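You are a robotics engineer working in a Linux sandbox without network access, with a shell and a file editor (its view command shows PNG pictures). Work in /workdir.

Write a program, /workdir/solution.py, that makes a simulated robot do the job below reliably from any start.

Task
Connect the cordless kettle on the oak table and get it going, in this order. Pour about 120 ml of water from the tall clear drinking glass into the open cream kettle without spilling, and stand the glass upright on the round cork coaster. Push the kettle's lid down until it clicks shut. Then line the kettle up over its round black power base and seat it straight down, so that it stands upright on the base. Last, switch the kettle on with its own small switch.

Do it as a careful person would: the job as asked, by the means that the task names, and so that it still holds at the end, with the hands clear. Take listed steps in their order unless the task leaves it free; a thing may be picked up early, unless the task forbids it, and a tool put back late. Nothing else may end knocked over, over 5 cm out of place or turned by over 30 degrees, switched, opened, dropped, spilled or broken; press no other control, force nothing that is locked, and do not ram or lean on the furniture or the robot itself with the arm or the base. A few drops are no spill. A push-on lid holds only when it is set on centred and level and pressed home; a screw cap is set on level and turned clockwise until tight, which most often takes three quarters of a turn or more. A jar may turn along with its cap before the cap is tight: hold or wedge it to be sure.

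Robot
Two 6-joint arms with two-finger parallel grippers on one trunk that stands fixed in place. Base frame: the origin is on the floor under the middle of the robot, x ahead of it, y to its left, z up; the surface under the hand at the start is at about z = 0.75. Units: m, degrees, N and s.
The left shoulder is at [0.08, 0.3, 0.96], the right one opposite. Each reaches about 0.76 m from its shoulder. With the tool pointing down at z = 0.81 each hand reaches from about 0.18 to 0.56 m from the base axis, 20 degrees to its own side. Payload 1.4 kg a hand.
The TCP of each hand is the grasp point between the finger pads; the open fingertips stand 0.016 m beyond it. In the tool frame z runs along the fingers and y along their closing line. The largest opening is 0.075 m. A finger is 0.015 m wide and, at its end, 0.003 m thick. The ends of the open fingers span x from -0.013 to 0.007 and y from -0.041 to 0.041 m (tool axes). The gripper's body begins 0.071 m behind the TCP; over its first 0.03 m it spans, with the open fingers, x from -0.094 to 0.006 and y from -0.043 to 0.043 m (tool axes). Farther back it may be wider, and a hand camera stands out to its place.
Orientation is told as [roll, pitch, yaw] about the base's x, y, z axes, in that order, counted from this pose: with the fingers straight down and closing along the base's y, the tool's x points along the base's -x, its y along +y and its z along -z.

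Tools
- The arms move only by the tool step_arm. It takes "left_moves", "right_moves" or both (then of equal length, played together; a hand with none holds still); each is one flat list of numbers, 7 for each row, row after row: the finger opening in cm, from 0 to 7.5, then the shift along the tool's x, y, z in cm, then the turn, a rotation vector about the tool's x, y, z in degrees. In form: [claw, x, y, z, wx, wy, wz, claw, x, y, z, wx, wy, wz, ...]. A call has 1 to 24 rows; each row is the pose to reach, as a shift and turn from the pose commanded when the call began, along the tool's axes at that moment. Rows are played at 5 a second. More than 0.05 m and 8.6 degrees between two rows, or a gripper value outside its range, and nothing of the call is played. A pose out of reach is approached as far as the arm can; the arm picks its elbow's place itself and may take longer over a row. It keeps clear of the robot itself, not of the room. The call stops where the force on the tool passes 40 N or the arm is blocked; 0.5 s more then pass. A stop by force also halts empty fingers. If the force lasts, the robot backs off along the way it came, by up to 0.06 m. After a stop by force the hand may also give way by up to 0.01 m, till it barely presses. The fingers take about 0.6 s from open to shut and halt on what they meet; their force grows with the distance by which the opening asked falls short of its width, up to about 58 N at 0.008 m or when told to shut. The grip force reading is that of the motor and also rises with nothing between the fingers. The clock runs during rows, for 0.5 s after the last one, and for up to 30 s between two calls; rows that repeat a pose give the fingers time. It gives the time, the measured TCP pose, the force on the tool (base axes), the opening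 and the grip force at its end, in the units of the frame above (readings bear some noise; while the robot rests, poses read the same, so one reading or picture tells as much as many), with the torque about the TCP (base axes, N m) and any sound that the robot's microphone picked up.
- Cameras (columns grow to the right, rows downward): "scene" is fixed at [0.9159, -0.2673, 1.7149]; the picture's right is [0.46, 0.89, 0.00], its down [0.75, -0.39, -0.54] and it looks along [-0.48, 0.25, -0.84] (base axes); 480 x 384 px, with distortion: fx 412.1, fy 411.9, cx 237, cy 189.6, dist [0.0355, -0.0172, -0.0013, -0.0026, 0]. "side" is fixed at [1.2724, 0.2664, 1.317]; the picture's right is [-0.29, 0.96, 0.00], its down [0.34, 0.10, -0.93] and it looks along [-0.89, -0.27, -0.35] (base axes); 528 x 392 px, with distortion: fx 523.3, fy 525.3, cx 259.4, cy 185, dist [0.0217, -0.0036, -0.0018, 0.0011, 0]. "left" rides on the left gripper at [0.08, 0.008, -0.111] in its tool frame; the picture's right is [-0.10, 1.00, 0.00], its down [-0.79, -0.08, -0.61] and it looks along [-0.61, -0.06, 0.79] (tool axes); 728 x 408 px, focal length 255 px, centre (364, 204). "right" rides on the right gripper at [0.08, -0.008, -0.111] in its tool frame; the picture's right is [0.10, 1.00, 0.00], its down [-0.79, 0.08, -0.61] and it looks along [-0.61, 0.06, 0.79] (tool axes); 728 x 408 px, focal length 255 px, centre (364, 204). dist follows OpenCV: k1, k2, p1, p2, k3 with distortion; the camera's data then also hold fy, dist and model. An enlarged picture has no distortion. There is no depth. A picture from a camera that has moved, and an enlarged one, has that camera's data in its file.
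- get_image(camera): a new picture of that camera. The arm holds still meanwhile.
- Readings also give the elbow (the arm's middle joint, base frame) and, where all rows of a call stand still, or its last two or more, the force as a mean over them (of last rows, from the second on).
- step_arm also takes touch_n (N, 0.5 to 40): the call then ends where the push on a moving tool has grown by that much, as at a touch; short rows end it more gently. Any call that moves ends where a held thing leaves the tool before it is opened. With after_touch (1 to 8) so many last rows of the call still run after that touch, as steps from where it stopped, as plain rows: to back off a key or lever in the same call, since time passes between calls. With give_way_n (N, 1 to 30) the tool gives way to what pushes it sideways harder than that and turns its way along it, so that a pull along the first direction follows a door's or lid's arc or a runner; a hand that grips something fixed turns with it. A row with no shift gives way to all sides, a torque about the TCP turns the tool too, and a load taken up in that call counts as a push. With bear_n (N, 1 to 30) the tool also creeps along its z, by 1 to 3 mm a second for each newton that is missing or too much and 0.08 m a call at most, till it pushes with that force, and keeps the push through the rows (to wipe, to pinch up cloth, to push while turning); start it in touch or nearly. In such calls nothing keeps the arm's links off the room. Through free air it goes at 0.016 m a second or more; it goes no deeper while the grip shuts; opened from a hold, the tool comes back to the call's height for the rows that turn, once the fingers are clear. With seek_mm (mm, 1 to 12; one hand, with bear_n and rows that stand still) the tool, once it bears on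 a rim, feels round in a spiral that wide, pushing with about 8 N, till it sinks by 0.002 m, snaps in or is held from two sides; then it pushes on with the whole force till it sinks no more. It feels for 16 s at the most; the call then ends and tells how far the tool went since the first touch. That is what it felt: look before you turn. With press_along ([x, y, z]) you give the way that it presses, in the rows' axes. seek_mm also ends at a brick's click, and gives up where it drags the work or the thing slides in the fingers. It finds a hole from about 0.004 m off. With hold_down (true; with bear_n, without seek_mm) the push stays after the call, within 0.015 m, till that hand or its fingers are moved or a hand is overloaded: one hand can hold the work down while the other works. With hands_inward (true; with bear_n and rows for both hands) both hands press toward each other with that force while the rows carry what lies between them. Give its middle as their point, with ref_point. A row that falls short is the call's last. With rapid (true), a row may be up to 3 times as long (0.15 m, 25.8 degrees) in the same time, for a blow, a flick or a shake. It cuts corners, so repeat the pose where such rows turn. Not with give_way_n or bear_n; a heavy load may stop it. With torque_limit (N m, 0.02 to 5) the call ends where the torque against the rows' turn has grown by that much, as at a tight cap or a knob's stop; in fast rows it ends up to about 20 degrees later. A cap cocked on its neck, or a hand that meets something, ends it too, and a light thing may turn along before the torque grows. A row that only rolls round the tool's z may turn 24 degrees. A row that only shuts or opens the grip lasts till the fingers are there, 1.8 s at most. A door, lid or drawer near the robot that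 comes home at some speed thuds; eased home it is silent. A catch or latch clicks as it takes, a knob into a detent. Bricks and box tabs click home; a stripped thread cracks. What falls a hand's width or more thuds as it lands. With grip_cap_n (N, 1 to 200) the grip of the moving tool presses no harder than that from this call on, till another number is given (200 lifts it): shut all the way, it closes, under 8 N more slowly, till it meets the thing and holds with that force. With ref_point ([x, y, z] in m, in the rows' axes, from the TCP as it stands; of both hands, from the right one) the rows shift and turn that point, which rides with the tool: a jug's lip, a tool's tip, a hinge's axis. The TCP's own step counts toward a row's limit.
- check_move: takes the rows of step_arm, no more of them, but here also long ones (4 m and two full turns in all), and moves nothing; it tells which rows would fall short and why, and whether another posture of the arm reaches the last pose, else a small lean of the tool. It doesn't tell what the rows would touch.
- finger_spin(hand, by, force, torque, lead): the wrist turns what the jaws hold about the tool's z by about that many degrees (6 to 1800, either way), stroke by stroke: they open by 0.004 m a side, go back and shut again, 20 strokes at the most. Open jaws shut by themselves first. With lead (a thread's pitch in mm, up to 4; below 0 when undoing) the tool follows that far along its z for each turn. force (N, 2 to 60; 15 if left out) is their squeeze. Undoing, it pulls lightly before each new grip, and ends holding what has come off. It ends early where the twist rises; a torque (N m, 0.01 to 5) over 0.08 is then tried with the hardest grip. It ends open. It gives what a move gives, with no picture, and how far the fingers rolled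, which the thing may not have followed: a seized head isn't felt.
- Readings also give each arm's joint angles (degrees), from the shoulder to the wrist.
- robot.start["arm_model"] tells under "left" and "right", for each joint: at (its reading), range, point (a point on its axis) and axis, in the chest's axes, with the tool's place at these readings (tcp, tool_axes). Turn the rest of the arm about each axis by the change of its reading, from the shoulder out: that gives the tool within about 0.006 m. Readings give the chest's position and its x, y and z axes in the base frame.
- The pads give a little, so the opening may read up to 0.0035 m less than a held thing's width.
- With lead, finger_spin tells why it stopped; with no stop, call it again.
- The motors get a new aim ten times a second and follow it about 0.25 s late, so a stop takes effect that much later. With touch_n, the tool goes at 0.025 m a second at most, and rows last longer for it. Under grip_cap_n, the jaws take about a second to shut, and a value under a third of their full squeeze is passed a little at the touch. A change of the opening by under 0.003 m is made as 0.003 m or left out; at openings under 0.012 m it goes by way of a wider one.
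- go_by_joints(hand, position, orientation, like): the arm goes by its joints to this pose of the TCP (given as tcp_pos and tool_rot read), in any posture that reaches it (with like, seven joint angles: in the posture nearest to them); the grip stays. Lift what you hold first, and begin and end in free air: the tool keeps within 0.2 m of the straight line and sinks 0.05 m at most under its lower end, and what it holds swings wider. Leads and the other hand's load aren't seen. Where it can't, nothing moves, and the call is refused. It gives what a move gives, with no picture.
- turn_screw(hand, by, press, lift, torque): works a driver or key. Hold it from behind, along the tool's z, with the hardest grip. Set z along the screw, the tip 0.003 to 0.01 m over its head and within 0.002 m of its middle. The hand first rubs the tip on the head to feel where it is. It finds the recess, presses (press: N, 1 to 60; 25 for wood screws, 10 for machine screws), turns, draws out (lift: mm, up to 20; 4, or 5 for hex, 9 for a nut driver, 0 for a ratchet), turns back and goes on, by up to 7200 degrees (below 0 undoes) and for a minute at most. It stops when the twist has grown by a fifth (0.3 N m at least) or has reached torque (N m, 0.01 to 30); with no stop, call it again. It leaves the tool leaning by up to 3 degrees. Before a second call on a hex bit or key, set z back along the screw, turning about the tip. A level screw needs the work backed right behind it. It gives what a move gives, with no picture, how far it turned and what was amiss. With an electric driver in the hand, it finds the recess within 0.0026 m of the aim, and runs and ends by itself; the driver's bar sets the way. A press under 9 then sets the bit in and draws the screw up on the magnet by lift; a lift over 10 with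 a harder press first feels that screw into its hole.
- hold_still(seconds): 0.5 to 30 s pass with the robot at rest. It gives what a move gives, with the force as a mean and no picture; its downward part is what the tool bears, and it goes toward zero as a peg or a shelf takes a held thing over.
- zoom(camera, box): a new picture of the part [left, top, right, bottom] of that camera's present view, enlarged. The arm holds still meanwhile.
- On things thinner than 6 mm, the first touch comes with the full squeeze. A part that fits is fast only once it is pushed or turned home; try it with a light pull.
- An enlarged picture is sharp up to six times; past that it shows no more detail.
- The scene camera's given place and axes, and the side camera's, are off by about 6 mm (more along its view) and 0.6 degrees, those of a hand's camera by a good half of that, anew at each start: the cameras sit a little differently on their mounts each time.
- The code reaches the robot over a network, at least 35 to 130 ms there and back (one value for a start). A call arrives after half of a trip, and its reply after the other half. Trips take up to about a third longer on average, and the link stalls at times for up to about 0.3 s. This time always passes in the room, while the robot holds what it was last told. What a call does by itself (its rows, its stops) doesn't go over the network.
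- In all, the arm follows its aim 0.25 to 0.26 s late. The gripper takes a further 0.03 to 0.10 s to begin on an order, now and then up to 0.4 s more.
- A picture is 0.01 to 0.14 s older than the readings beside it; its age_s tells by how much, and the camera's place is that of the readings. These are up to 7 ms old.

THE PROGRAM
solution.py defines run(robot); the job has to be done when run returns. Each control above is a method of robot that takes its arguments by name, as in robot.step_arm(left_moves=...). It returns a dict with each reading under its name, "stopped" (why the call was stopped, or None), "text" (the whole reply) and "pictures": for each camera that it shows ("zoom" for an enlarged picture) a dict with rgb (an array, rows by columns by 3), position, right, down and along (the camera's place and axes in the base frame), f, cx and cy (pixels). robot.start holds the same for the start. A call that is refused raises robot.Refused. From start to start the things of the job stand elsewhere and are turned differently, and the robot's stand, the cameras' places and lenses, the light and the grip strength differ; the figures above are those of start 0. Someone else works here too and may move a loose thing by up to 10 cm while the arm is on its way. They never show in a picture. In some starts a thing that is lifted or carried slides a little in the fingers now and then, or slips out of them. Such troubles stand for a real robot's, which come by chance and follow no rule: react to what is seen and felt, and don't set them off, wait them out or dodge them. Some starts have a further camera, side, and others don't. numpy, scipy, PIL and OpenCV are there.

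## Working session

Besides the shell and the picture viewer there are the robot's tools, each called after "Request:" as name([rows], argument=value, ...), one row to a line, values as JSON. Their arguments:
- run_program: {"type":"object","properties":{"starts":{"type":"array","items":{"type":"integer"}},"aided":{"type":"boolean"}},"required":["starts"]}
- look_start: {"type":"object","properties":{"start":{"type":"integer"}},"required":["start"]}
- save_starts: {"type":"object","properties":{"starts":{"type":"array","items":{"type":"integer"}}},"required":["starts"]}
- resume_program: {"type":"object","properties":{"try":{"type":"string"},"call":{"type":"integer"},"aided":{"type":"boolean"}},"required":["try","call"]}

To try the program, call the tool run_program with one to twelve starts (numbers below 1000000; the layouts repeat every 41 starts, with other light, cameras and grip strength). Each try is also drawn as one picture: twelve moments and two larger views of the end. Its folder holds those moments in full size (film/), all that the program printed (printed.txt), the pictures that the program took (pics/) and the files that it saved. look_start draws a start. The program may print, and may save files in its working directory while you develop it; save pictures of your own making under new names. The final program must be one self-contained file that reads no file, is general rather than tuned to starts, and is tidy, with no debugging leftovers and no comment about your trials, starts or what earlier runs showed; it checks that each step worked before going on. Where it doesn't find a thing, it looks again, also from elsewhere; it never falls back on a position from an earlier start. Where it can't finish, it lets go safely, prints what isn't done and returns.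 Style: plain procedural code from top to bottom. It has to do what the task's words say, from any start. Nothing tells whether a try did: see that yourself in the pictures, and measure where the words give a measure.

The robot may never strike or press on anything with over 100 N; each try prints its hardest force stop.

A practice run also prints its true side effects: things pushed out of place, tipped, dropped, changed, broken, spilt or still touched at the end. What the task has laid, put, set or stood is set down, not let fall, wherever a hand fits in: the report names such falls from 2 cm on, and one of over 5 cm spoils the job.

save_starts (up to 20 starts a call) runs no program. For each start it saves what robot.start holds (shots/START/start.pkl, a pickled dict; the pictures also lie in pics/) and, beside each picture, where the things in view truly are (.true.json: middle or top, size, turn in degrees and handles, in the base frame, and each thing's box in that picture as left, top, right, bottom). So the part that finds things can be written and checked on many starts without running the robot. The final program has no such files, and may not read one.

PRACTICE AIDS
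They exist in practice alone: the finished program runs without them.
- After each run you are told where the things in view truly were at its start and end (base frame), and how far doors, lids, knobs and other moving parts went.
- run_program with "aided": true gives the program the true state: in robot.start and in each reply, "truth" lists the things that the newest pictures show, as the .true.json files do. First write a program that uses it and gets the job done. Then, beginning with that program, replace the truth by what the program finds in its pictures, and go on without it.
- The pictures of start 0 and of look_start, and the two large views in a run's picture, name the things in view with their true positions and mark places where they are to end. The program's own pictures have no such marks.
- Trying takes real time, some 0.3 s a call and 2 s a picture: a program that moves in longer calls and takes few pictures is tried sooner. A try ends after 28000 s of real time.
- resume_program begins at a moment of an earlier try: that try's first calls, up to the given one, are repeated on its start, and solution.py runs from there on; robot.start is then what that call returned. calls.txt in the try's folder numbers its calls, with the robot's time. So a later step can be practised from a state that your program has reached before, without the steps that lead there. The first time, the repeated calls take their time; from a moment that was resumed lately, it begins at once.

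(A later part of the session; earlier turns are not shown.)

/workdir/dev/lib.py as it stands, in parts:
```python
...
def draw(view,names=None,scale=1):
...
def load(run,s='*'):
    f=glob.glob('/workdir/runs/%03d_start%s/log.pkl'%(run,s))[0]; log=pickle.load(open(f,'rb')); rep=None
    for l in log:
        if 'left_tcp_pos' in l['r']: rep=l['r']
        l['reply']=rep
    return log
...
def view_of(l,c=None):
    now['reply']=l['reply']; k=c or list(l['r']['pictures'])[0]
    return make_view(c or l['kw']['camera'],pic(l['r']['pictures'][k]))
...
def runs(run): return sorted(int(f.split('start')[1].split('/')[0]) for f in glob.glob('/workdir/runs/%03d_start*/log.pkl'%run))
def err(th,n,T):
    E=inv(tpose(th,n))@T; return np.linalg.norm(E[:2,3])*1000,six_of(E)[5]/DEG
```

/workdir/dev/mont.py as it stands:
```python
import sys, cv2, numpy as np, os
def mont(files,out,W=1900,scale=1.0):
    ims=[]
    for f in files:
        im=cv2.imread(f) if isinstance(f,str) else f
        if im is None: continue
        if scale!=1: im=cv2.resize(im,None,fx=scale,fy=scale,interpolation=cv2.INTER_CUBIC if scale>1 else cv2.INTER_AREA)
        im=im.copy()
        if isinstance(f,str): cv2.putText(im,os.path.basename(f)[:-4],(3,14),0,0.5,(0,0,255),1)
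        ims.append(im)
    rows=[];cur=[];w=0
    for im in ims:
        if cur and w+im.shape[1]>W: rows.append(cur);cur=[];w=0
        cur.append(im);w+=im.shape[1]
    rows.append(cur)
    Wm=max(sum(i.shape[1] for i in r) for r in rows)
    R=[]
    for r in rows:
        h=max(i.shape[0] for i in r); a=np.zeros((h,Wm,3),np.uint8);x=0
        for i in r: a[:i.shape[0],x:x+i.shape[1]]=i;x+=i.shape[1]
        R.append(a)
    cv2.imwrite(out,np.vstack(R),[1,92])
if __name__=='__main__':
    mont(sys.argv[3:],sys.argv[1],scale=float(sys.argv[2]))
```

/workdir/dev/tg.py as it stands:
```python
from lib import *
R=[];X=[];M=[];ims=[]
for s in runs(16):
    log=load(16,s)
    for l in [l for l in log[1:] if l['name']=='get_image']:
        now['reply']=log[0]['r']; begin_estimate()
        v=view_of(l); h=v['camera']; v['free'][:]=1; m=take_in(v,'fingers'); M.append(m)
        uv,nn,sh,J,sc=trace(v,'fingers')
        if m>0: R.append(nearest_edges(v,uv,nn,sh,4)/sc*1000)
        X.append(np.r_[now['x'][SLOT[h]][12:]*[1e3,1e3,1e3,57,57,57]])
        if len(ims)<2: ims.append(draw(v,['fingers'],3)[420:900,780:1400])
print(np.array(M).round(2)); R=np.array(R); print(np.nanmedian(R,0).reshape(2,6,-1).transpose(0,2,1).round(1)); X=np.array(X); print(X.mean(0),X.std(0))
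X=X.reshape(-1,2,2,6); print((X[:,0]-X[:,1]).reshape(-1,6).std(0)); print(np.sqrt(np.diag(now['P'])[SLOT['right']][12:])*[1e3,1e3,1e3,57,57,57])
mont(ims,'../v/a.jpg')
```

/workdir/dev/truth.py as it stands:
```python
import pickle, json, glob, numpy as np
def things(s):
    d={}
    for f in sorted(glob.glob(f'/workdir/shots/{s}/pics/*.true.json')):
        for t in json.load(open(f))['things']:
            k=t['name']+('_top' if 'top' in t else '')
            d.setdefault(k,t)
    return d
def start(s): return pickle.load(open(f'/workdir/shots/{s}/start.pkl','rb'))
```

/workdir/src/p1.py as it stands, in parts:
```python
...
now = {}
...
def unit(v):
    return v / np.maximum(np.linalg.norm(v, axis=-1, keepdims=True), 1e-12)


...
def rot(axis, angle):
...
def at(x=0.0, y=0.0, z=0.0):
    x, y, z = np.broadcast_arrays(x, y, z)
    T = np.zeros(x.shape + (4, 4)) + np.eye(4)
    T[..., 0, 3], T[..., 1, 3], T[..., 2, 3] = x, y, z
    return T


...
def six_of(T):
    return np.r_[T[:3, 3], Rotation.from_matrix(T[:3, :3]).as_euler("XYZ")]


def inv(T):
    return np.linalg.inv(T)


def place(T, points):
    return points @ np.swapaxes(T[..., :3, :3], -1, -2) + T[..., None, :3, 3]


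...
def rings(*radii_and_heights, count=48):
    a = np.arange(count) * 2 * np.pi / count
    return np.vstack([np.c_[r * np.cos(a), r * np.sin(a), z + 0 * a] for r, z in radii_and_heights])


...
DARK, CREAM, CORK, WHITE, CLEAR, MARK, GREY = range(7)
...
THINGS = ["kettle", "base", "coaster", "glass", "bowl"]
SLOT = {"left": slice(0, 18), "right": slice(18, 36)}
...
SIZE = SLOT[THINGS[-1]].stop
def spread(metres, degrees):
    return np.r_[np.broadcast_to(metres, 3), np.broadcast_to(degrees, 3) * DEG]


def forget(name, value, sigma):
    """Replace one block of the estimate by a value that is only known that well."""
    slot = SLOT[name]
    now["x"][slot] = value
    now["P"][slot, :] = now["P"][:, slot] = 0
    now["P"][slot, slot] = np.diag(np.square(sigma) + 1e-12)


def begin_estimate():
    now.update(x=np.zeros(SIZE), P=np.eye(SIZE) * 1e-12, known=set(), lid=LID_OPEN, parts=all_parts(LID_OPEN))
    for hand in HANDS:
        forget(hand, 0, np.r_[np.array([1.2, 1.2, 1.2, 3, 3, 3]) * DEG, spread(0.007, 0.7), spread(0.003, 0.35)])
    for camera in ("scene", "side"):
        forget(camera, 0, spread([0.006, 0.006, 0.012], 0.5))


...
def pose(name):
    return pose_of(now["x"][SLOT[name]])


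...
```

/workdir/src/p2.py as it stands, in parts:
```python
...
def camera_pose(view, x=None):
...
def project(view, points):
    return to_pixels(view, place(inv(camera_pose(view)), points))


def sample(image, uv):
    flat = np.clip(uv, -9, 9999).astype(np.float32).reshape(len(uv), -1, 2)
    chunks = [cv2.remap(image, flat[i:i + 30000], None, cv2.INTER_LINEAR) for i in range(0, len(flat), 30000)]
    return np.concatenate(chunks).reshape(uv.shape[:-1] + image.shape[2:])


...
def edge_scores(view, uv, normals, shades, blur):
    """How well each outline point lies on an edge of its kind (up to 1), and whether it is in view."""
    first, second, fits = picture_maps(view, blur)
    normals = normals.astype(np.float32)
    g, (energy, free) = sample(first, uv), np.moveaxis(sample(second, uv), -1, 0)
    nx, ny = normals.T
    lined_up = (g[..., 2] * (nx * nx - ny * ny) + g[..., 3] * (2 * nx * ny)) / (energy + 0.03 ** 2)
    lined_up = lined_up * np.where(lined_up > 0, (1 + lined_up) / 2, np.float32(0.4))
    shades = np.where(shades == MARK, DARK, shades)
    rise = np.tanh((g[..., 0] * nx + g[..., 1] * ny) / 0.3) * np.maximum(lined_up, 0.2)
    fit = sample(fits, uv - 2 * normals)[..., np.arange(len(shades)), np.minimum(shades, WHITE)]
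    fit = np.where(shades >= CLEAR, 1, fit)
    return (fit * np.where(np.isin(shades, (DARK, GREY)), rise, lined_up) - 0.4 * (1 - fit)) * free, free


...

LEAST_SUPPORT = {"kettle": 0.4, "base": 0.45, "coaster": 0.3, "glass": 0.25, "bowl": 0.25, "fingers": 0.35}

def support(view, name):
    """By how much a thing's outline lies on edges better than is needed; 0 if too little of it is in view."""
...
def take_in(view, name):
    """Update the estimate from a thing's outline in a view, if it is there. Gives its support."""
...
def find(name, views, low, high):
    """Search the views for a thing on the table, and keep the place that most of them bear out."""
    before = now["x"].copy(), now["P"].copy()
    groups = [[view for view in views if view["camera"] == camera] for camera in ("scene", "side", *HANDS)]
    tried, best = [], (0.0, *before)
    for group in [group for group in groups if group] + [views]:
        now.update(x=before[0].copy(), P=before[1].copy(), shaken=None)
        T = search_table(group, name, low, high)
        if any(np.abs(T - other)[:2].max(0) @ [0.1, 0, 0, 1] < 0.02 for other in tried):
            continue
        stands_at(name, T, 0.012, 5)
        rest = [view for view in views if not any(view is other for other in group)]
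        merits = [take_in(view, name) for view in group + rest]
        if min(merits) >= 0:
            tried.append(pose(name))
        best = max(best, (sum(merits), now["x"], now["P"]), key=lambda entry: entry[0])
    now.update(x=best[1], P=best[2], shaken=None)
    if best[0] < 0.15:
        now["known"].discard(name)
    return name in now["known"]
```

```bash
cd /workdir/dev; cat >> tg.py <<'E'
M=np.array(M).reshape(-1,2,2)
for i in range(len(M)):
    for h in range(2):
        if M[i,:,h].min()>0: print(M[i,:,h].round(2),(X[i,0,h]-X[i,1,h])[:3].round(1),X[i,0,h,:3].round(1))
E
python tg.py | tail -22; cat te.py
```

```text
[1.361 1.142 1.67  0.039 0.053 0.05 ]
[0.924 0.895 0.7   0.326 0.325 0.244]
[0.39 0.4 ] [-0.5 -0.4  0.1] [ 3.4 -0.2  0.4]
[0.16 0.17] [-0.3  0.  -0. ] [ 1.6 -1.1  0.8]
[0.21 0.35] [ 0.1 -0.1  0.4] [-1.8  1.6  4.3]
[0.23 0.14] [ 0.4  0.1 -0. ] [-1.1 -1.4 -2. ]
[0.3  0.13] [-0.3  0.   0.6] [2.5 0.  3.7]
[0.32 0.05] [-0.1  0.2 -0.9] [-0.2  3.7 -0.3]
[0.2  0.34] [0.4 0.2 0.1] [ 3.8 -0.1 -1.1]
[0.02 0.32] [ 1.9  0.9 -7. ] [ 0.2  1.  -0.1]
[0.38 0.32] [-0.4 -0.5  0.4] [-1.2  0.3  4.2]
[0.33 0.42] [-0.4 -0.3 -0. ] [ 0.7 -2.8  3.9]
[0.39 0.33] [0.  0.4 0. ] [1.8 2.  1.6]
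[0.05 0.35] [ 0.1 -0.3 -0.8] [-2.3 -3.3  3.3]
[0.3  0.09] [0.3 0.1 0.3] [-0.7  2.4  1.7]
[0.11 0.34] [ 0.2 -0.3  1.1] [ 1.3 -0.2 -6.1]
[0.37 0.08] [ 0.2  0.4 -1. ] [ 2.8  1.1 -6.1]
[0.3  0.15] [-0.1  0.6 -0.2] [-1.2 -1.4 -2.1]
[0.26 0.29] [-0.5  0.1 -0.3] [ 0.4 -1.2  1.8]
[0.37 0.36] [-0.   0.1  0.3] [ 2.5 -0.9 -1.6]
[0.12 0.34] [ 0.5 -0.4  0.3] [-2.6 -2.   6.6]
[0.34 0.3 ] [-0.5 -0.2  0.1] [ 0.8  3.2 -2.2]
from lib import *
D={}
for s in map(int,sys.argv[2:]):
    log=load(16,s); th=things(s); now['reply']=log[0]['r']; begin_estimate()
    V=[view_of(l) for l in log[1:] if l['r'].get('pictures')]
    for n in THINGS: stands_at(n,tpose(th,n),0.012,4)
    order=[i for i,v in enumerate(V) if v['camera'] not in HANDS]+[i for i,v in enumerate(V) if v['camera'] in HANDS]
    out='%2d'%s; t0=time.time(); ims=[]
    for i in order:
        v=V[i]; r=take_in(v); sp=supports(v,now['known'])
        out+=' %s:'%v['camera'][:2]+''.join((n[0] if n!='bowl' else 'w').upper() if r[n] else '(%s%.0f)'%(n[0] if n!='bowl' else 'w',100*sp.get(n,0)) for n in THINGS if n in r)
        if v['camera'] in HANDS: ims.append(draw(v,scale=0.85))
        for n,(p,m,sh) in visible_outlines(v,[n for n in r if r[n]]).items():
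            uv,nn=in_picture(v,n,p,m); fr=sample(v['free'],uv[:,None])[:,0]>0
            t=sample(v['tone'],(uv-2.5*nn)[:,None])[:,0]; med=np.median(v['tone'][v['free']>0],0)
            for k in set(sh): D.setdefault((n,k),[]).append(np.c_[t,t-med][fr&(sh==k)])
    print(out,'| err',[round(err(th,n,pose(n))[0]) for n in THINGS],'%.0f'%err(th,'kettle',pose('kettle'))[1],'%.0fs'%(time.time()-t0),flush=True)
    mont(ims,'../v/h%d.jpg'%s)
pickle.dump(D,open('D%s.pkl'%sys.argv[1],'wb'))
```

```bash
cd /workdir; sed -i 's/"fingers": 0.35/"fingers": 0.42/' src/p2.py; cat > dev/te.py <<'E'
from lib import *
REG={'kettle':((0.3,-0.22),(0.72,0.22)),'base':((0.27,0.1),(0.72,0.5)),'coaster':((0.35,-0.46),(0.8,0)),'bowl':((0.25,-0.5),(0.65,-0.15)),'glass':((0.22,-0.42),(0.68,0.02))}
for s in map(int,sys.argv[2:]):
    log=load(16,s); th=things(s); now['reply']=log[0]['r']; begin_estimate()
    V=[view_of(l) for l in log[1:] if l['r'].get('pictures')]
    pl=[l for l in log[1:] if l['r'].get('pictures')]
    for v,l in zip(V,pl):
        if l['name']=='get_image': take_in(dict(v,free=np.ones_like(v['free']),maps={}),'fingers')
    n1=[i for i,l in enumerate(pl) if l['name']=='get_image'][2]
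    if sys.argv[1]=='A': V=V[:n1]
    out='%2d %d'%(s,len(V)); ims=[]
    for n in REG:
        t0=time.time(); ok=find(n,V,*REG[n]); e=err(th,n,pose(n))
        out+=' | %s %s %.0f'%(n,'ok' if ok else 'NO',e[0])+(' %.0f'%e[1] if n=='kettle' else '')+' %.1fs '%(time.time()-t0)+''.join('+' if m>0 else '-' if m<0 else '.' for m in [support(v,n) for v in V])
    print(out,flush=True)
    mont([cv2.resize(draw(v),None,fx=480/v['rgb'].shape[1],fy=480/v['rgb'].shape[1],interpolation=cv2.INTER_AREA) for v in V],'../v/h%d.jpg'%s)
E
cd dev; export OMP_NUM_THREADS=1 OPENBLAS_NUM_THREADS=1; (python te.py A 1 4 5 9 12 15 > o1.txt 2>&1 &  python te.py A 17 19 20 22 32 38 > o2.txt 2>&1; wait); cat o1.txt o2.txt
```

```text
 1 7 | kettle ok 2 -0 41.1s +++++++ | base ok 9 2.9s ++.-.-+ | coaster ok 4 2.5s .++.+++ | bowl ok 4 1.5s +...++. | glass ok 1 3.8s ++..+++
 4 7 | kettle ok 3 -0 40.7s +++++++ | base ok 3 2.3s +++++++ | coaster ok 3 2.0s .++.+.+ | bowl ok 2 1.5s +++.+.+ | glass ok 3 3.6s .++++++
 5 7 | kettle ok 3 0 40.8s +++++++ | base ok 3 2.3s +++++++ | coaster ok 3 2.4s .++.+.+ | bowl ok 1 1.4s ++-...+ | glass ok 2 4.0s -++++++
 9 7 | kettle ok 1 0 36.5s +++++++ | base ok 3 2.0s +++++++ | coaster ok 1 1.6s .++.+++ | bowl ok 1 1.4s -++.+++ | glass ok 2 3.3s +++++++
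12 7 | kettle ok 5 0 36.0s +++++++ | base ok 5 1.9s ++.+.++ | coaster ok 3 1.7s .++++.+ | bowl ok 4 1.6s ++-.+.+ | glass ok 4 3.1s -++++.+
15 7 | kettle ok 5 -0 35.9s +++++++ | base ok 3 2.3s ++.+.++ | coaster ok 4 2.2s +++.+.+ | bowl ok 3 1.3s +++.+.+ | glass ok 3 3.3s +++++.+
17 7 | kettle ok 2 0 39.9s +++++++ | base ok 2 2.9s ++.+.++ | coaster ok 3 2.6s +++++++ | bowl ok 3 2.5s +++++-+ | glass ok 2 4.1s +++++++
19 7 | kettle ok 5 -0 39.1s +++++++ | base ok 5 2.3s ++.+.++ | coaster ok 5 1.9s .++.+++ | bowl ok 5 1.5s -++.+.+ | glass ok 5 3.3s +++++++
20 7 | kettle ok 4 0 42.7s +++++++ | base ok 4 2.4s ++++.++ | coaster ok 4 1.9s .++.+.+ | bowl ok 4 1.4s +++.+.+ | glass ok 7 3.2s +++++.+
22 7 | kettle ok 6 0 36.5s +++++++ | base ok 5 1.9s ++.++++ | coaster ok 8 1.7s +++++.+ | bowl ok 6 1.7s ++--+.+ | glass ok 7 2.8s +++++++
32 7 | kettle ok 10 -0 34.4s +++++++ | base ok 9 1.9s +++++++ | coaster ok 7 1.6s .++.+.+ | bowl ok 8 1.1s +++.+.+ | glass ok 7 3.2s -++++.+
38 7 | kettle ok 11 0 34.5s +++++++ | base ok 11 2.1s ++.+.++ | coaster ok 9 1.9s +++++++ | bowl ok 9 1.5s +++.-.+ | glass ok 10 3.3s +++++++
```

View /workdir/v/h1.jpg

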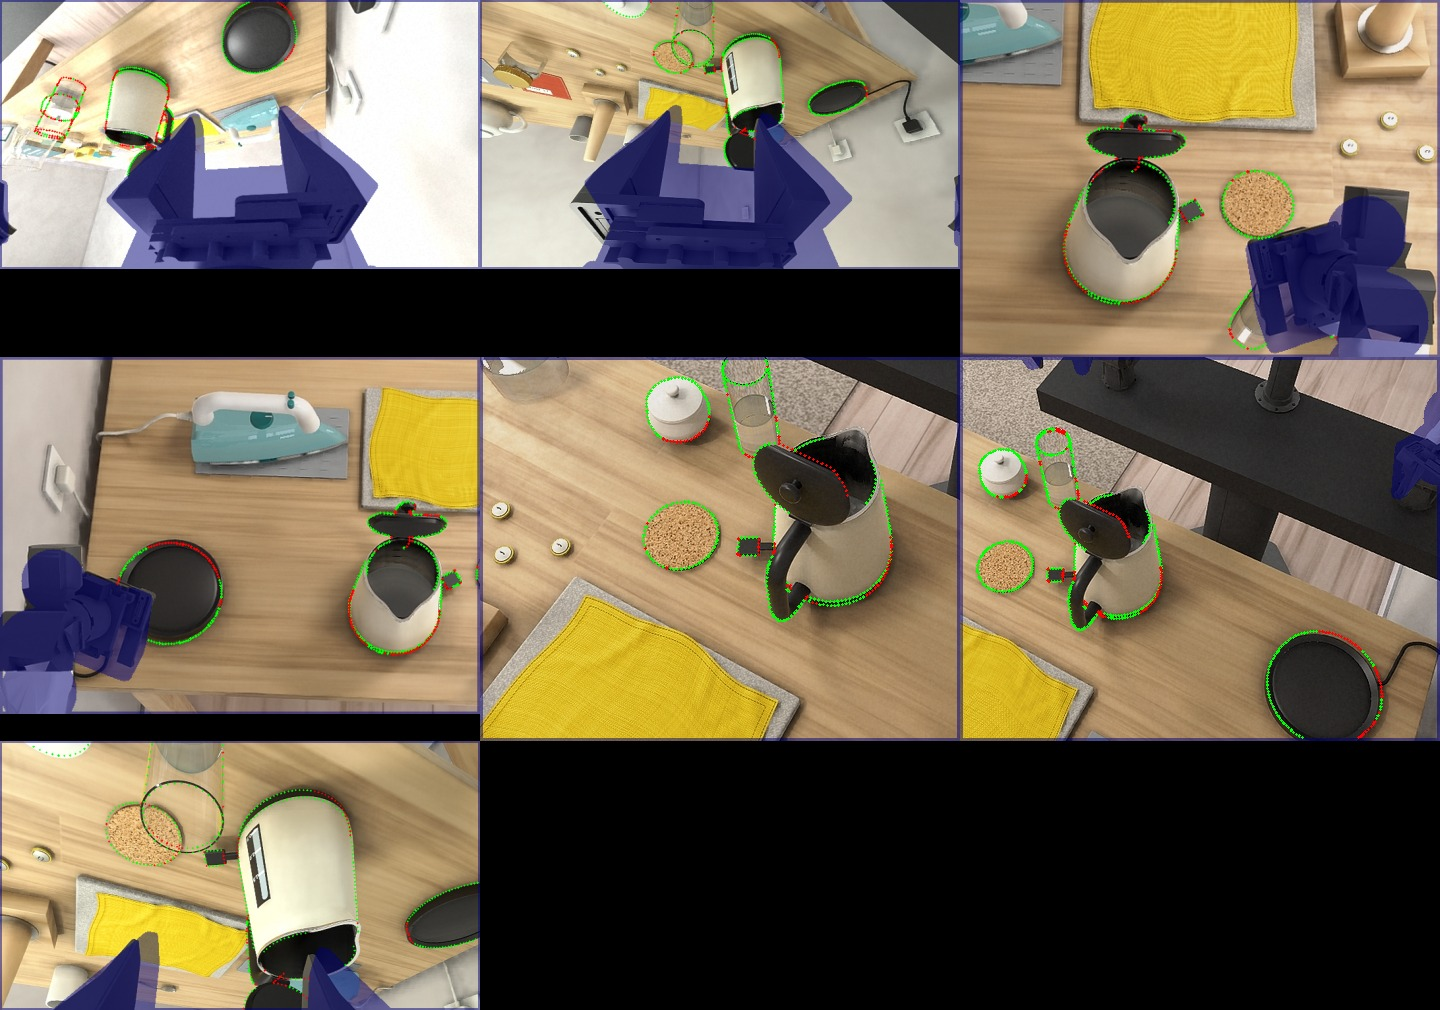

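```bash
cd /workdir; python - <<'E'
s=open('src/p2.py').read()
s=s.replace("""        best = max(best, (sum(merits), now["x"], now["P"]), key=lambda entry: entry[0])
""","""        best = max(best, (sum(merits), now["x"], now["P"]), key=lambda entry: entry[0])
        if min(merits) >= 0 and sum(merit > 0.1 for merit in merits) >= 4:
            break
""")
open('src/p2.py','w').write(s)
E
cat > dev/ti.py <<'E'
from lib import *
# survey state per start, cached
REG={'kettle':((0.3,-0.22),(0.72,0.22)),'base':((0.27,0.1),(0.72,0.5)),'coaster':((0.35,-0.46),(0.8,0)),'bowl':((0.25,-0.5),(0.65,-0.15)),'glass':((0.22,-0.42),(0.68,0.02))}
for s in map(int,sys.argv[1:]):
    log=load(16,s); th=things(s); now['reply']=log[0]['r']; begin_estimate()
    pl=[l for l in log[1:] if l['r'].get('pictures')]
    V=[view_of(l) for l in pl]
    for v,l in zip(V,pl):
        if l['name']=='get_image': take_in(dict(v,free=np.ones_like(v['free']),maps={}),'fingers')
    t0=time.time()
    n1=[i for i,l in enumerate(pl) if l['name']=='get_image'][2]
    for n in REG: find(n,V[:n1],*REG[n])
    print(s,time.time()-t0,[round(err(th,n,pose(n))[0]) for n in REG])
    pickle.dump((now['x'],now['P']),open('../v/sv%d.pkl'%s,'wb'))
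print(things(s)['tall glass'])
E
cd dev; export OMP_NUM_THREADS=1 OPENBLAS_NUM_THREADS=1; (python ti.py 1 4 5 9 12 15 > o1.txt 2>&1 &  python ti.py 17 19 20 22 32 38 > o2.txt 2>&1; wait); cat o1.txt o2.txt
cat > tj.py <<'E'
from lib import *
ims=[]
for s in runs(16):
    log=load(16,s); now['reply']=log[0]['r']; begin_estimate(); now['x'],now['P']=pickle.load(open('../v/sv%d.pkl'%s,'rb')); now['known']=set(THINGS)
    pl=[l for l in log[1:] if l['r'].get('pictures')]; row=[]
    for l in pl:
        if l['name']!='zoom': continue
        v=view_of(l); m=take_in(v,'glass')
        if m<=0: continue
        eye=camera_pose(v)[:3,3]; G=pose('glass'); d=eye-G[:3,3]; F=G@rot(2,np.arctan2(d[1],d[0]))
        y,z=np.meshgrid(np.arange(-0.04,0.04,0.0007),np.arange(0.2,-0.04,-0.0007))
        uv=project(v,place(F,np.c_[0*y.ravel(),y.ravel(),z.ravel()])).reshape(y.shape+(2,))
        im=sample(v['rgb'],uv).astype(np.uint8)[:,:,::-1].copy(); cv2.putText(im,'%d %s'%(s,v['camera'][:2]),(0,12),0,0.45,(0,0,255)); row.append(im)
    seen=set(); 
    ims+= [row[0],row[-1]] if len(row)<3 else [row[0],row[len(row)//2],row[-1]]
n=13; ims+= [ims[0]*0]*(-len(ims)%n)
cv2.imwrite('../v/a.jpg',np.vstack([np.hstack(ims[i:i+n]) for i in range(0,len(ims),n)]))
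E
python tj.py
```

```text
1 11.1190505027771 [5, 12, 7, 6, 6]
4 7.943225383758545 [3, 4, 3, 2, 2]
5 14.318780660629272 [2, 3, 3, 1, 2]
9 9.177703380584717 [2, 3, 1, 2, 2]
12 10.483376502990723 [5, 4, 5, 4, 7]
15 8.718709945678711 [1, 1, 2, 1, 2]
{'name': 'tall glass', 'centre': [0.422, -0.278, 0.838], 'size': [0.06, 0.06, 0.176], 'yaw': 69.0, 'tilt': 0, 'foot_top_z': [0.75, 0.926]}
17 10.145548820495605 [2, 2, 3, 3, 2]
19 8.82390546798706 [5, 5, 5, 5, 5]
20 9.121745586395264 [5, 5, 6, 6, 6]
22 10.184577703475952 [6, 5, 8, 6, 7]
32 11.193784236907959 [4, 5, 3, 3, 2]
38 7.5838398933410645 [10, 11, 9, 9, 10]
{'name': 'tall glass', 'centre': [0.39, -0.12, 0.838], 'size': [0.06, 0.06, 0.176], 'yaw': -10.0, 'tilt': 0, 'foot_top_z': [0.75, 0.926]}
```

View /workdir/v/a.jpg

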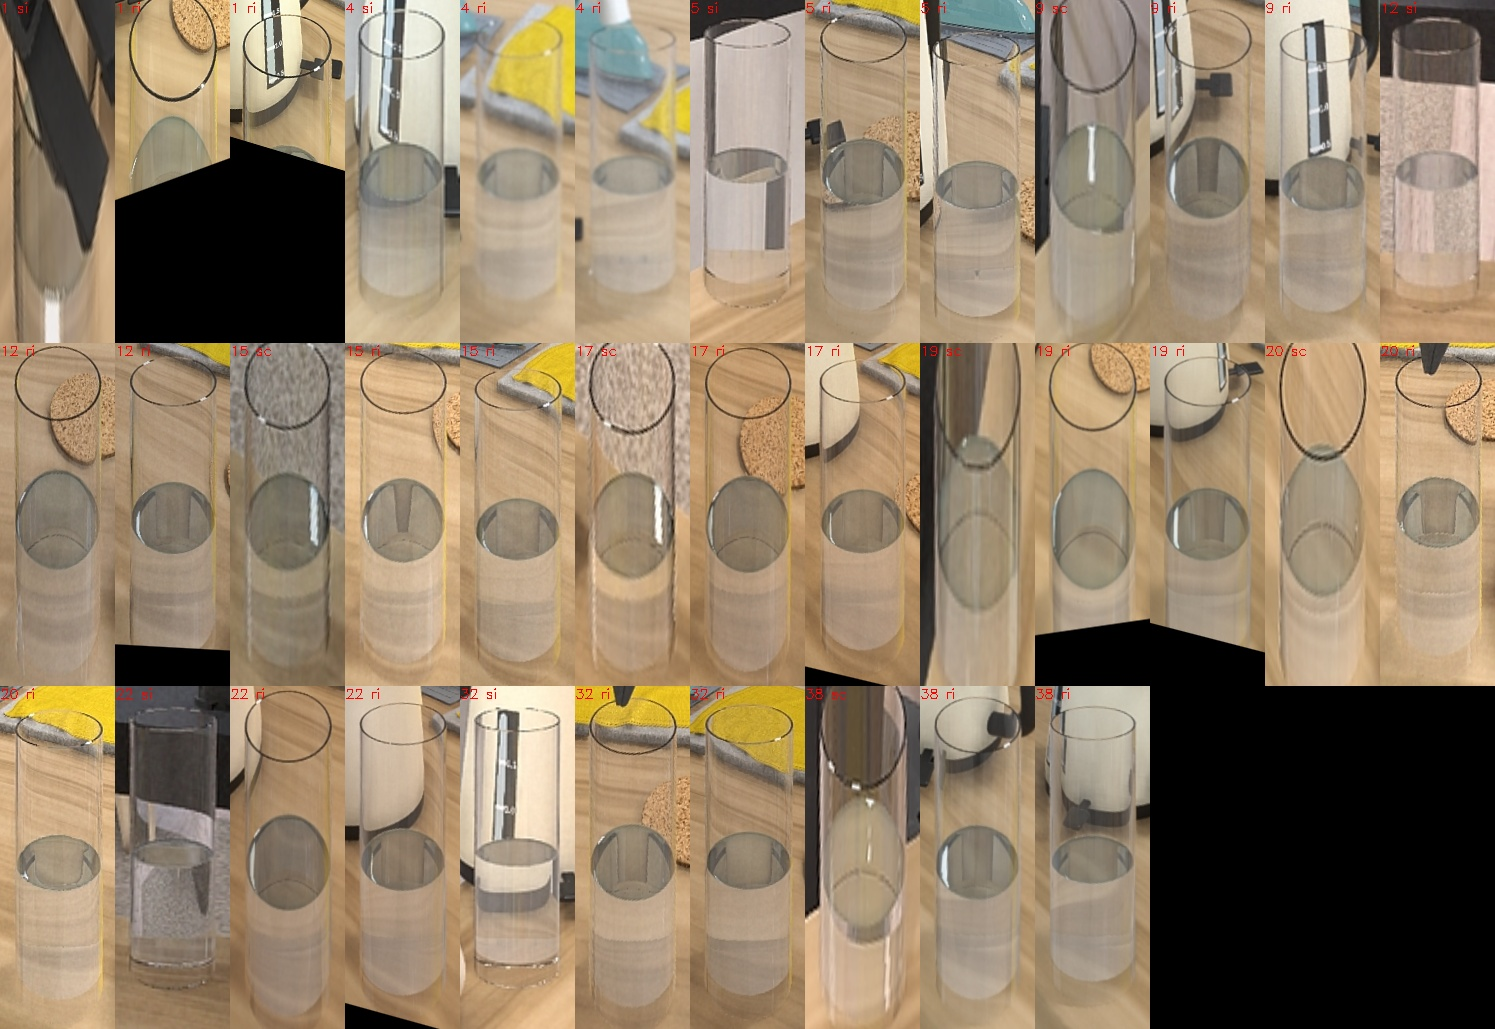

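```bash
cd /workdir; python - <<'E'
s=open('src/p2.py').read()
s=s.replace("    nx, ny = normals.T\n","    nx, ny = normals[..., 0], normals[..., 1]\n")
s+='''

LEVELS = np.arange(0.016, 0.14, 0.00025)


def level_scores(view, radius=0.0277):
    """For each of LEVELS, how well the water's surface at that height in the glass shows in a view."""
    G = pose("glass")
    ring = rings((radius, 0), count=60)
    ring[:, 2] = -ring[:, :2] @ G[2, :2] / G[2, 2]
    uv = project(view, place(G @ at(z=LEVELS), ring))
    normals = unit((np.roll(uv, 1, 1) - np.roll(uv, -1, 1))[..., ::-1] * [1, -1])
    normals *= np.sign(np.sum(normals * (uv - uv.mean(1, keepdims=True)), -1, keepdims=True))
    weights = np.sum(normals * unit(uv[-1] - uv[0]), -1) ** 2
    scores = sum(edge_scores(view, uv, normals, np.full(len(ring), shade), 1.2)[0] for shade in (CLEAR, GREY))
    return np.sum(scores * weights, 1) / weights.sum(1) / 2
'''
open('src/p2.py','w').write(s)
E
cd dev; cat > tj.py <<'E'
from lib import *
RR=np.arange(0.026,0.030,0.0002); tot=0
for s in runs(16):
    log=load(16,s); now['reply']=log[0]['r']; begin_estimate(); now['x'],now['P']=pickle.load(open('../v/sv%d.pkl'%s,'rb')); now['known']=set(THINGS)
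    pl=[l for l in log[1:] if l['r'].get('pictures')]; out='%2d'%s
    for l in pl:
        v=view_of(l); m=take_in(v,'glass')
        if m<=0: continue
        sc=level_scores(v); i=sc.argmax(); second=sc[np.abs(LEVELS-LEVELS[i])>0.008].max()
        out+=' | %s%s %.1f %.0f/%.0f'%(v['camera'][:2],'z' if l['name']=='zoom' else '',LEVELS[i]*1000,sc[i]*100,second*100)
        if l['name']=='zoom' and sc[i]>0.5: tot=tot+np.array([level_scores(v,r).max() for r in RR])
    print(out)
print(np.c_[RR*1000,tot].T)
E
python tj.py
```

```text
 1 | le 29.0 33/25 | ri 75.5 38/18 | siz 80.0 15/10 | scz 76.0 50/18 | scz 75.3 40/19 | riz 75.5 41/15 | le 34.3 37/32 | ri 73.3 39/16 | scz 75.8 51/19 | scz 75.0 42/21 | riz 75.3 26/15
 4 | ri 77.3 46/25 | siz 80.3 35/17 | siz 80.3 35/19 | scz 76.5 47/30 | scz 75.8 47/29 | riz 79.0 59/24 | ri 68.0 33/21 | scz 76.0 47/29 | scz 75.8 47/29 | riz 68.3 48/23
 5 | ri 80.3 40/21 | siz 85.0 59/19 | siz 85.0 60/17 | scz 85.0 39/27 | scz 88.0 25/15 | riz 81.3 50/20 | le 76.0 51/17 | ri 70.8 53/16 | scz 85.3 39/28 | scz 88.3 25/15 | riz 71.5 62/15
 9 | le 81.8 44/13 | ri 78.0 59/22 | scz 77.5 28/15 | scz 76.5 26/13 | siz 81.5 45/25 | siz 81.5 45/25 | riz 78.0 71/22 | le 81.8 50/21 | ri 69.8 43/15 | scz 77.5 27/14 | scz 76.5 26/14 | riz 71.5 48/11
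12 | ri 80.0 66/27 | siz 81.3 47/13 | siz 81.3 45/13 | scz 81.0 47/29 | riz 80.5 72/19 | le 67.8 50/41 | ri 69.3 68/16 | scz 80.8 47/29 | riz 70.8 72/12
15 | le 75.3 30/15 | ri 78.3 74/25 | scz 76.8 59/16 | scz 76.5 53/22 | siz 92.5 44/41 | riz 78.8 79/20 | le 73.3 45/13 | ri 71.3 69/15 | scz 76.5 58/16 | scz 76.3 53/22 | riz 71.8 74/12
17 | le 76.8 33/18 | ri 76.3 66/24 | scz 74.0 53/21 | scz 74.0 49/23 | siz 81.3 22/21 | siz 92.0 17/17 | riz 76.8 70/18 | le 64.5 51/16 | ri 77.0 67/18 | scz 74.0 54/21 | scz 74.0 49/23 | riz 77.5 72/19
19 | le 32.0 39/34 | ri 74.0 57/29 | scz 72.8 25/20 | scz 16.0 0/0 | siz 78.8 50/27 | siz 78.5 11/7 | riz 75.5 62/19 | le 29.0 43/35 | ri 74.5 57/20 | scz 72.5 25/19 | scz 16.0 0/0 | riz 75.8 65/16
20 | le 79.0 53/48 | ri 82.3 64/20 | scz 77.0 49/27 | siz 86.3 47/15 | riz 83.5 67/18 | le 84.0 44/39 | ri 73.3 61/18 | scz 78.0 49/27 | riz 77.3 62/15
22 | le 77.0 30/15 | ri 79.5 74/28 | siz 84.3 33/24 | siz 85.0 28/24 | scz 80.5 33/14 | scz 80.3 29/13 | riz 80.0 78/21 | le 80.0 43/16 | ri 69.5 43/20 | scz 80.5 34/14 | scz 80.5 29/13 | riz 73.8 51/12
32 | ri 77.3 64/22 | siz 84.0 57/37 | siz 83.8 59/34 | scz 78.8 63/26 | riz 77.8 70/19 | le 70.3 22/13 | ri 71.0 62/23 | scz 78.5 59/26 | riz 71.5 65/22
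38 | le 78.0 47/13 | ri 78.3 59/20 | scz 66.5 28/19 | scz 66.0 27/17 | siz 80.8 18/12 | siz 80.5 16/13 | riz 78.8 67/18 | le 77.0 49/19 | ri 73.8 47/26 | scz 66.5 27/18 | scz 65.5 27/18 | riz 79.3 58/23
[[26.    26.2   26.4   26.6   26.8   27.    27.2   27.4   27.6   27.8   28.    28.2   28.4   28.6   28.8   29.    29.2   29.4   29.6   29.8  ]
 [15.718 16.31  16.977 17.667 18.352 18.999 19.581 20.094 20.508 20.806 20.985 21.038 20.977 20.793 20.499 20.098 19.633 19.093 18.49  17.847]]
```

```bash
cd /workdir/dev; cat > tk.py <<'E'
from lib import *
ims=[]
for s in (12,15):
    log=load(16,s); now['reply']=log[0]['r']; begin_estimate(); now['x'],now['P']=pickle.load(open('../v/sv%d.pkl'%s,'rb')); now['known']=set(THINGS)
    pl=[l for l in log[1:] if l['r'].get('pictures')]; out='%2d'%s
    for l in pl:
        v=view_of(l); m=take_in(v,'glass')
        if m<=0 or v['camera']!='right' or l['name']!='zoom': continue
        sc=level_scores(v); h=LEVELS[sc.argmax()]; im=draw(v,['glass','kettle','coaster'])
        for u in project(v,place(pose('glass'),rings((0.028,h)))): cv2.circle(im,tuple(u.round().astype(int)),1,(255,0,0),-1)
        ims.append(im); print(m,h,six_of(pose('glass')),now['x'][SLOT['shake']]*1000)
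mont(ims,'../v/a.jpg')
E
python tk.py
```

```text
0.47673774 0.08050000000000006 [ 0.385 -0.307  0.75  -0.    -0.     0.   ] [ 0.244 -0.03   0.033  0.     0.779  0.452]
0.39118427 0.07075000000000005 [ 0.385 -0.308  0.75  -0.    -0.     0.   ] [ 0.724  0.025  0.055 -0.21   2.027  0.574]
0.5018039 0.07875000000000006 [ 0.421 -0.277  0.75   0.    -0.     0.   ] [-0.049  0.101 -0.095  0.074 -0.038  0.219]
0.2949974 0.07175000000000005 [ 0.419 -0.277  0.75   0.     0.     0.   ] [ 0.192 -0.011  0.111 -0.219  0.738  0.763]
```

View /workdir/v/a.jpg

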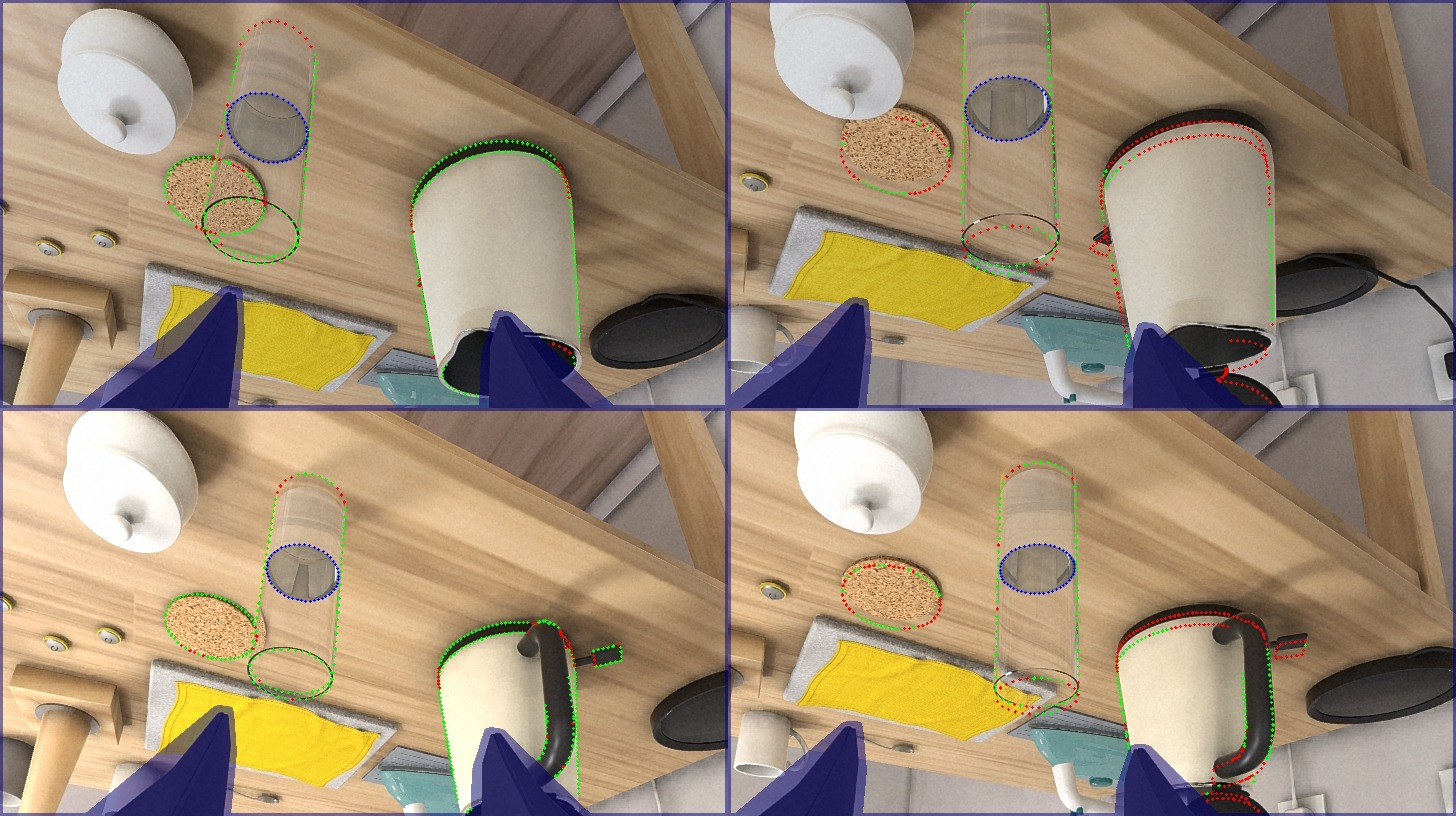

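```bash
cd /workdir/dev; cat > tl.py <<'E'
from lib import *
# camera pose of each hand picture measured against the true things, independent of the arm model
D=[]
for s in map(int,sys.argv[2:]):
    log=load(16,s); th=things(s); now['reply']=log[0]['r']; begin_estimate(); x0,P0=pickle.load(open('../v/sv%d.pkl'%s,'rb'))
    pl=[l for l in log[1:] if l['name']=='get_image']
    for k,l in enumerate(pl):
        now['x'],now['P']=x0.copy(),P0.copy(); now['known']=set(THINGS); v=view_of(l); h=v['camera']
        C0=camera_pose(v); now['x'][SLOT['shake']]=0
        # predicted spread
        J=np.array([six_of(inv(camera_pose(v))@camera_pose(v,now['x']+1e-6*e))/1e-6 for e in np.eye(SIZE)]).T; J[:,SLOT['shake']]=0
        sd=np.sqrt(np.diag(J@now['P']@J.T)); C0=camera_pose(v)
        forget('shake',0,spread(0.004,0.8)); now['shaken']=v
        m=[take_in(v,n) for n in ('kettle','base','coaster','glass')]
        d=six_of(inv(C0)@camera_pose(v))
        if k>=2: print(s,h,np.round(m,1),(d*[1e3,1e3,1e3,57,57,57]).round(1),(sd*[1e3,1e3,1e3,57,57,57]).round(1))
        D.append((s,h,k,m,v['joints'][h],camera_pose(v)))
print([np.degrees(d[4]).round() for d in D[:4]])
E
export OMP_NUM_THREADS=1 OPENBLAS_NUM_THREADS=1; (python tl.py a 1 4 5 9 12 15 > o1.txt 2>&1 &  python tl.py b 17 19 20 22 32 38 > o2.txt 2>&1; wait); cat o1.txt o2.txt | sort -k2,2 -s
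```

```text
[array([  2., -28., 102.,  78., -11.,  19.]), array([ -2., -28., 103.,  78.,  10., -19.]), array([-49., -26., 101.,  78.,  20., -34.]), array([-48., -20., 105.,  82.,  38., -70.])]
[array([  2., -28., 103.,  78., -10.,  19.]), array([ -2., -28., 102.,  78.,  10., -18.]), array([-49., -26., 102.,  78.,  21., -34.]), array([-48., -20., 104.,  82.,  37., -69.])]
1 left [0.3 0.3 0.  0.1] [-0.7 -0.4 -1.4 -0.3  0.2  0. ] [5.6 3.3 3.6 0.8 0.4 0.7]
4 left [ 0.2  0.3 -0.1 -0. ] [ 2.  -2.4 -0.7  0.3 -0.2  0.2] [5.9 4.  4.  0.8 0.4 0.7]
5 left [0.3 0.3 0.4 0.1] [ 3.2 -0.9  0.9  0.4 -0.4  0.4] [6.6 4.4 4.1 0.8 0.5 0.7]
9 left [0.3 0.3 0.6 0.1] [-3.6 -1.4 -1.8  0.3 -0.4 -0.7] [6.  3.5 4.3 0.7 0.4 0.7]
12 left [0.3 0.3 0.5 0.1] [-3.2  0.6  0.  -0.4 -0.1  0.8] [6.  3.3 4.1 0.8 0.4 0.7]
15 left [0.3 0.2 0.6 0.1] [10.4 -0.2  1.1  0.2  0.3  0.9] [5.8 3.6 3.6 0.8 0.4 0.7]
17 left [0.3 0.4 0.5 0.1] [3.4 0.2 1.3 0.4 0.3 0.7] [6.  3.5 3.7 0.8 0.4 0.7]
19 left [0.3 0.4 0.5 0.1] [6.9 3.6 0.4 0.6 0.  0.5] [5.9 3.5 4.2 0.8 0.4 0.7]
20 left [0.3 0.3 0.3 0. ] [-3.  -0.3  1.   0.1 -0.1  0.4] [6.  4.2 4.1 0.8 0.4 0.7]
22 left [0.3 0.3 0.2 0.2] [ 1.3 -0.9 -1.   0.1 -0.1 -0. ] [5.8 3.2 4.  0.8 0.4 0.7]
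32 left [ 0.3  0.3  0.  -0. ] [-6.8 -2.6 -1.1 -0.7  0.4  0.2] [5.8 3.8 4.4 0.7 0.4 0.8]
38 left [0.3 0.2 0.6 0.2] [-5.  -2.4 -0.7 -0.3  0.5  0.7] [6.1 3.3 3.8 0.8 0.4 0.7]
1 right [0.3 0.4 0.4 0.1] [-0.1  2.1  6.6 -1.   0.4  0.4] [4.6 2.5 4.2 0.7 0.5 0.6]
4 right [0.3 0.4 0.4 0.1] [ 0.6  1.6  0.8 -0.1  0.3  0.6] [4.8 3.4 4.2 0.7 0.5 0.6]
5 right [0.2 0.4 0.3 0.2] [-1.  -1.5 -2.1 -0.9 -0.3  0. ] [4.9 3.  4.2 0.7 0.5 0.6]
9 right [0.1 0.4 0.4 0.1] [-2.2 -1.3 -3.1  0.   0.   0. ] [4.6 3.  4.3 0.7 0.5 0.6]
12 right [0.3 0.4 0.3 0.3] [ 3.   2.3  4.5 -0.1  0.7  0.5] [4.7 2.8 4.2 0.7 0.5 0.6]
15 right [0.4 0.4 0.4 0.2] [ 3.2  2.5  3.7 -0.1  0.5  0.8] [4.6 2.8 4.1 0.7 0.5 0.6]
17 right [0.3 0.4 0.4 0.2] [ 1.8  0.1  2.7 -0.1  0.5  0.8] [5.2 2.7 4.3 0.7 0.5 0.6]
19 right [0.3 0.5 0.4 0.2] [ 0.6 -0.9 -0.2 -0.8  0.2  0.3] [4.7 3.2 4.2 0.7 0.5 0.6]
20 right [0.4 0.4 0.3 0.2] [ 2.2  0.5  4.9 -0.4  0.4  0.5] [4.7 2.8 4.2 0.7 0.5 0.6]
22 right [0.3 0.5 0.3 0.2] [ 4.7 -2.1  3.4 -1.2  0.1  0.6] [4.8 2.8 4.3 0.7 0.5 0.6]
32 right [0.4 0.3 0.5 0.3] [ 2.8  2.5  7.2 -0.7  0.1 -0.1] [4.5 2.9 4.4 0.7 0.5 0.6]
38 right [0.1 0.4 0.5 0.2] [-1.9 -1.8 -2.  -0.3  0.  -0. ] [5.1 3.2 4.4 0.7 0.5 0.6]
```

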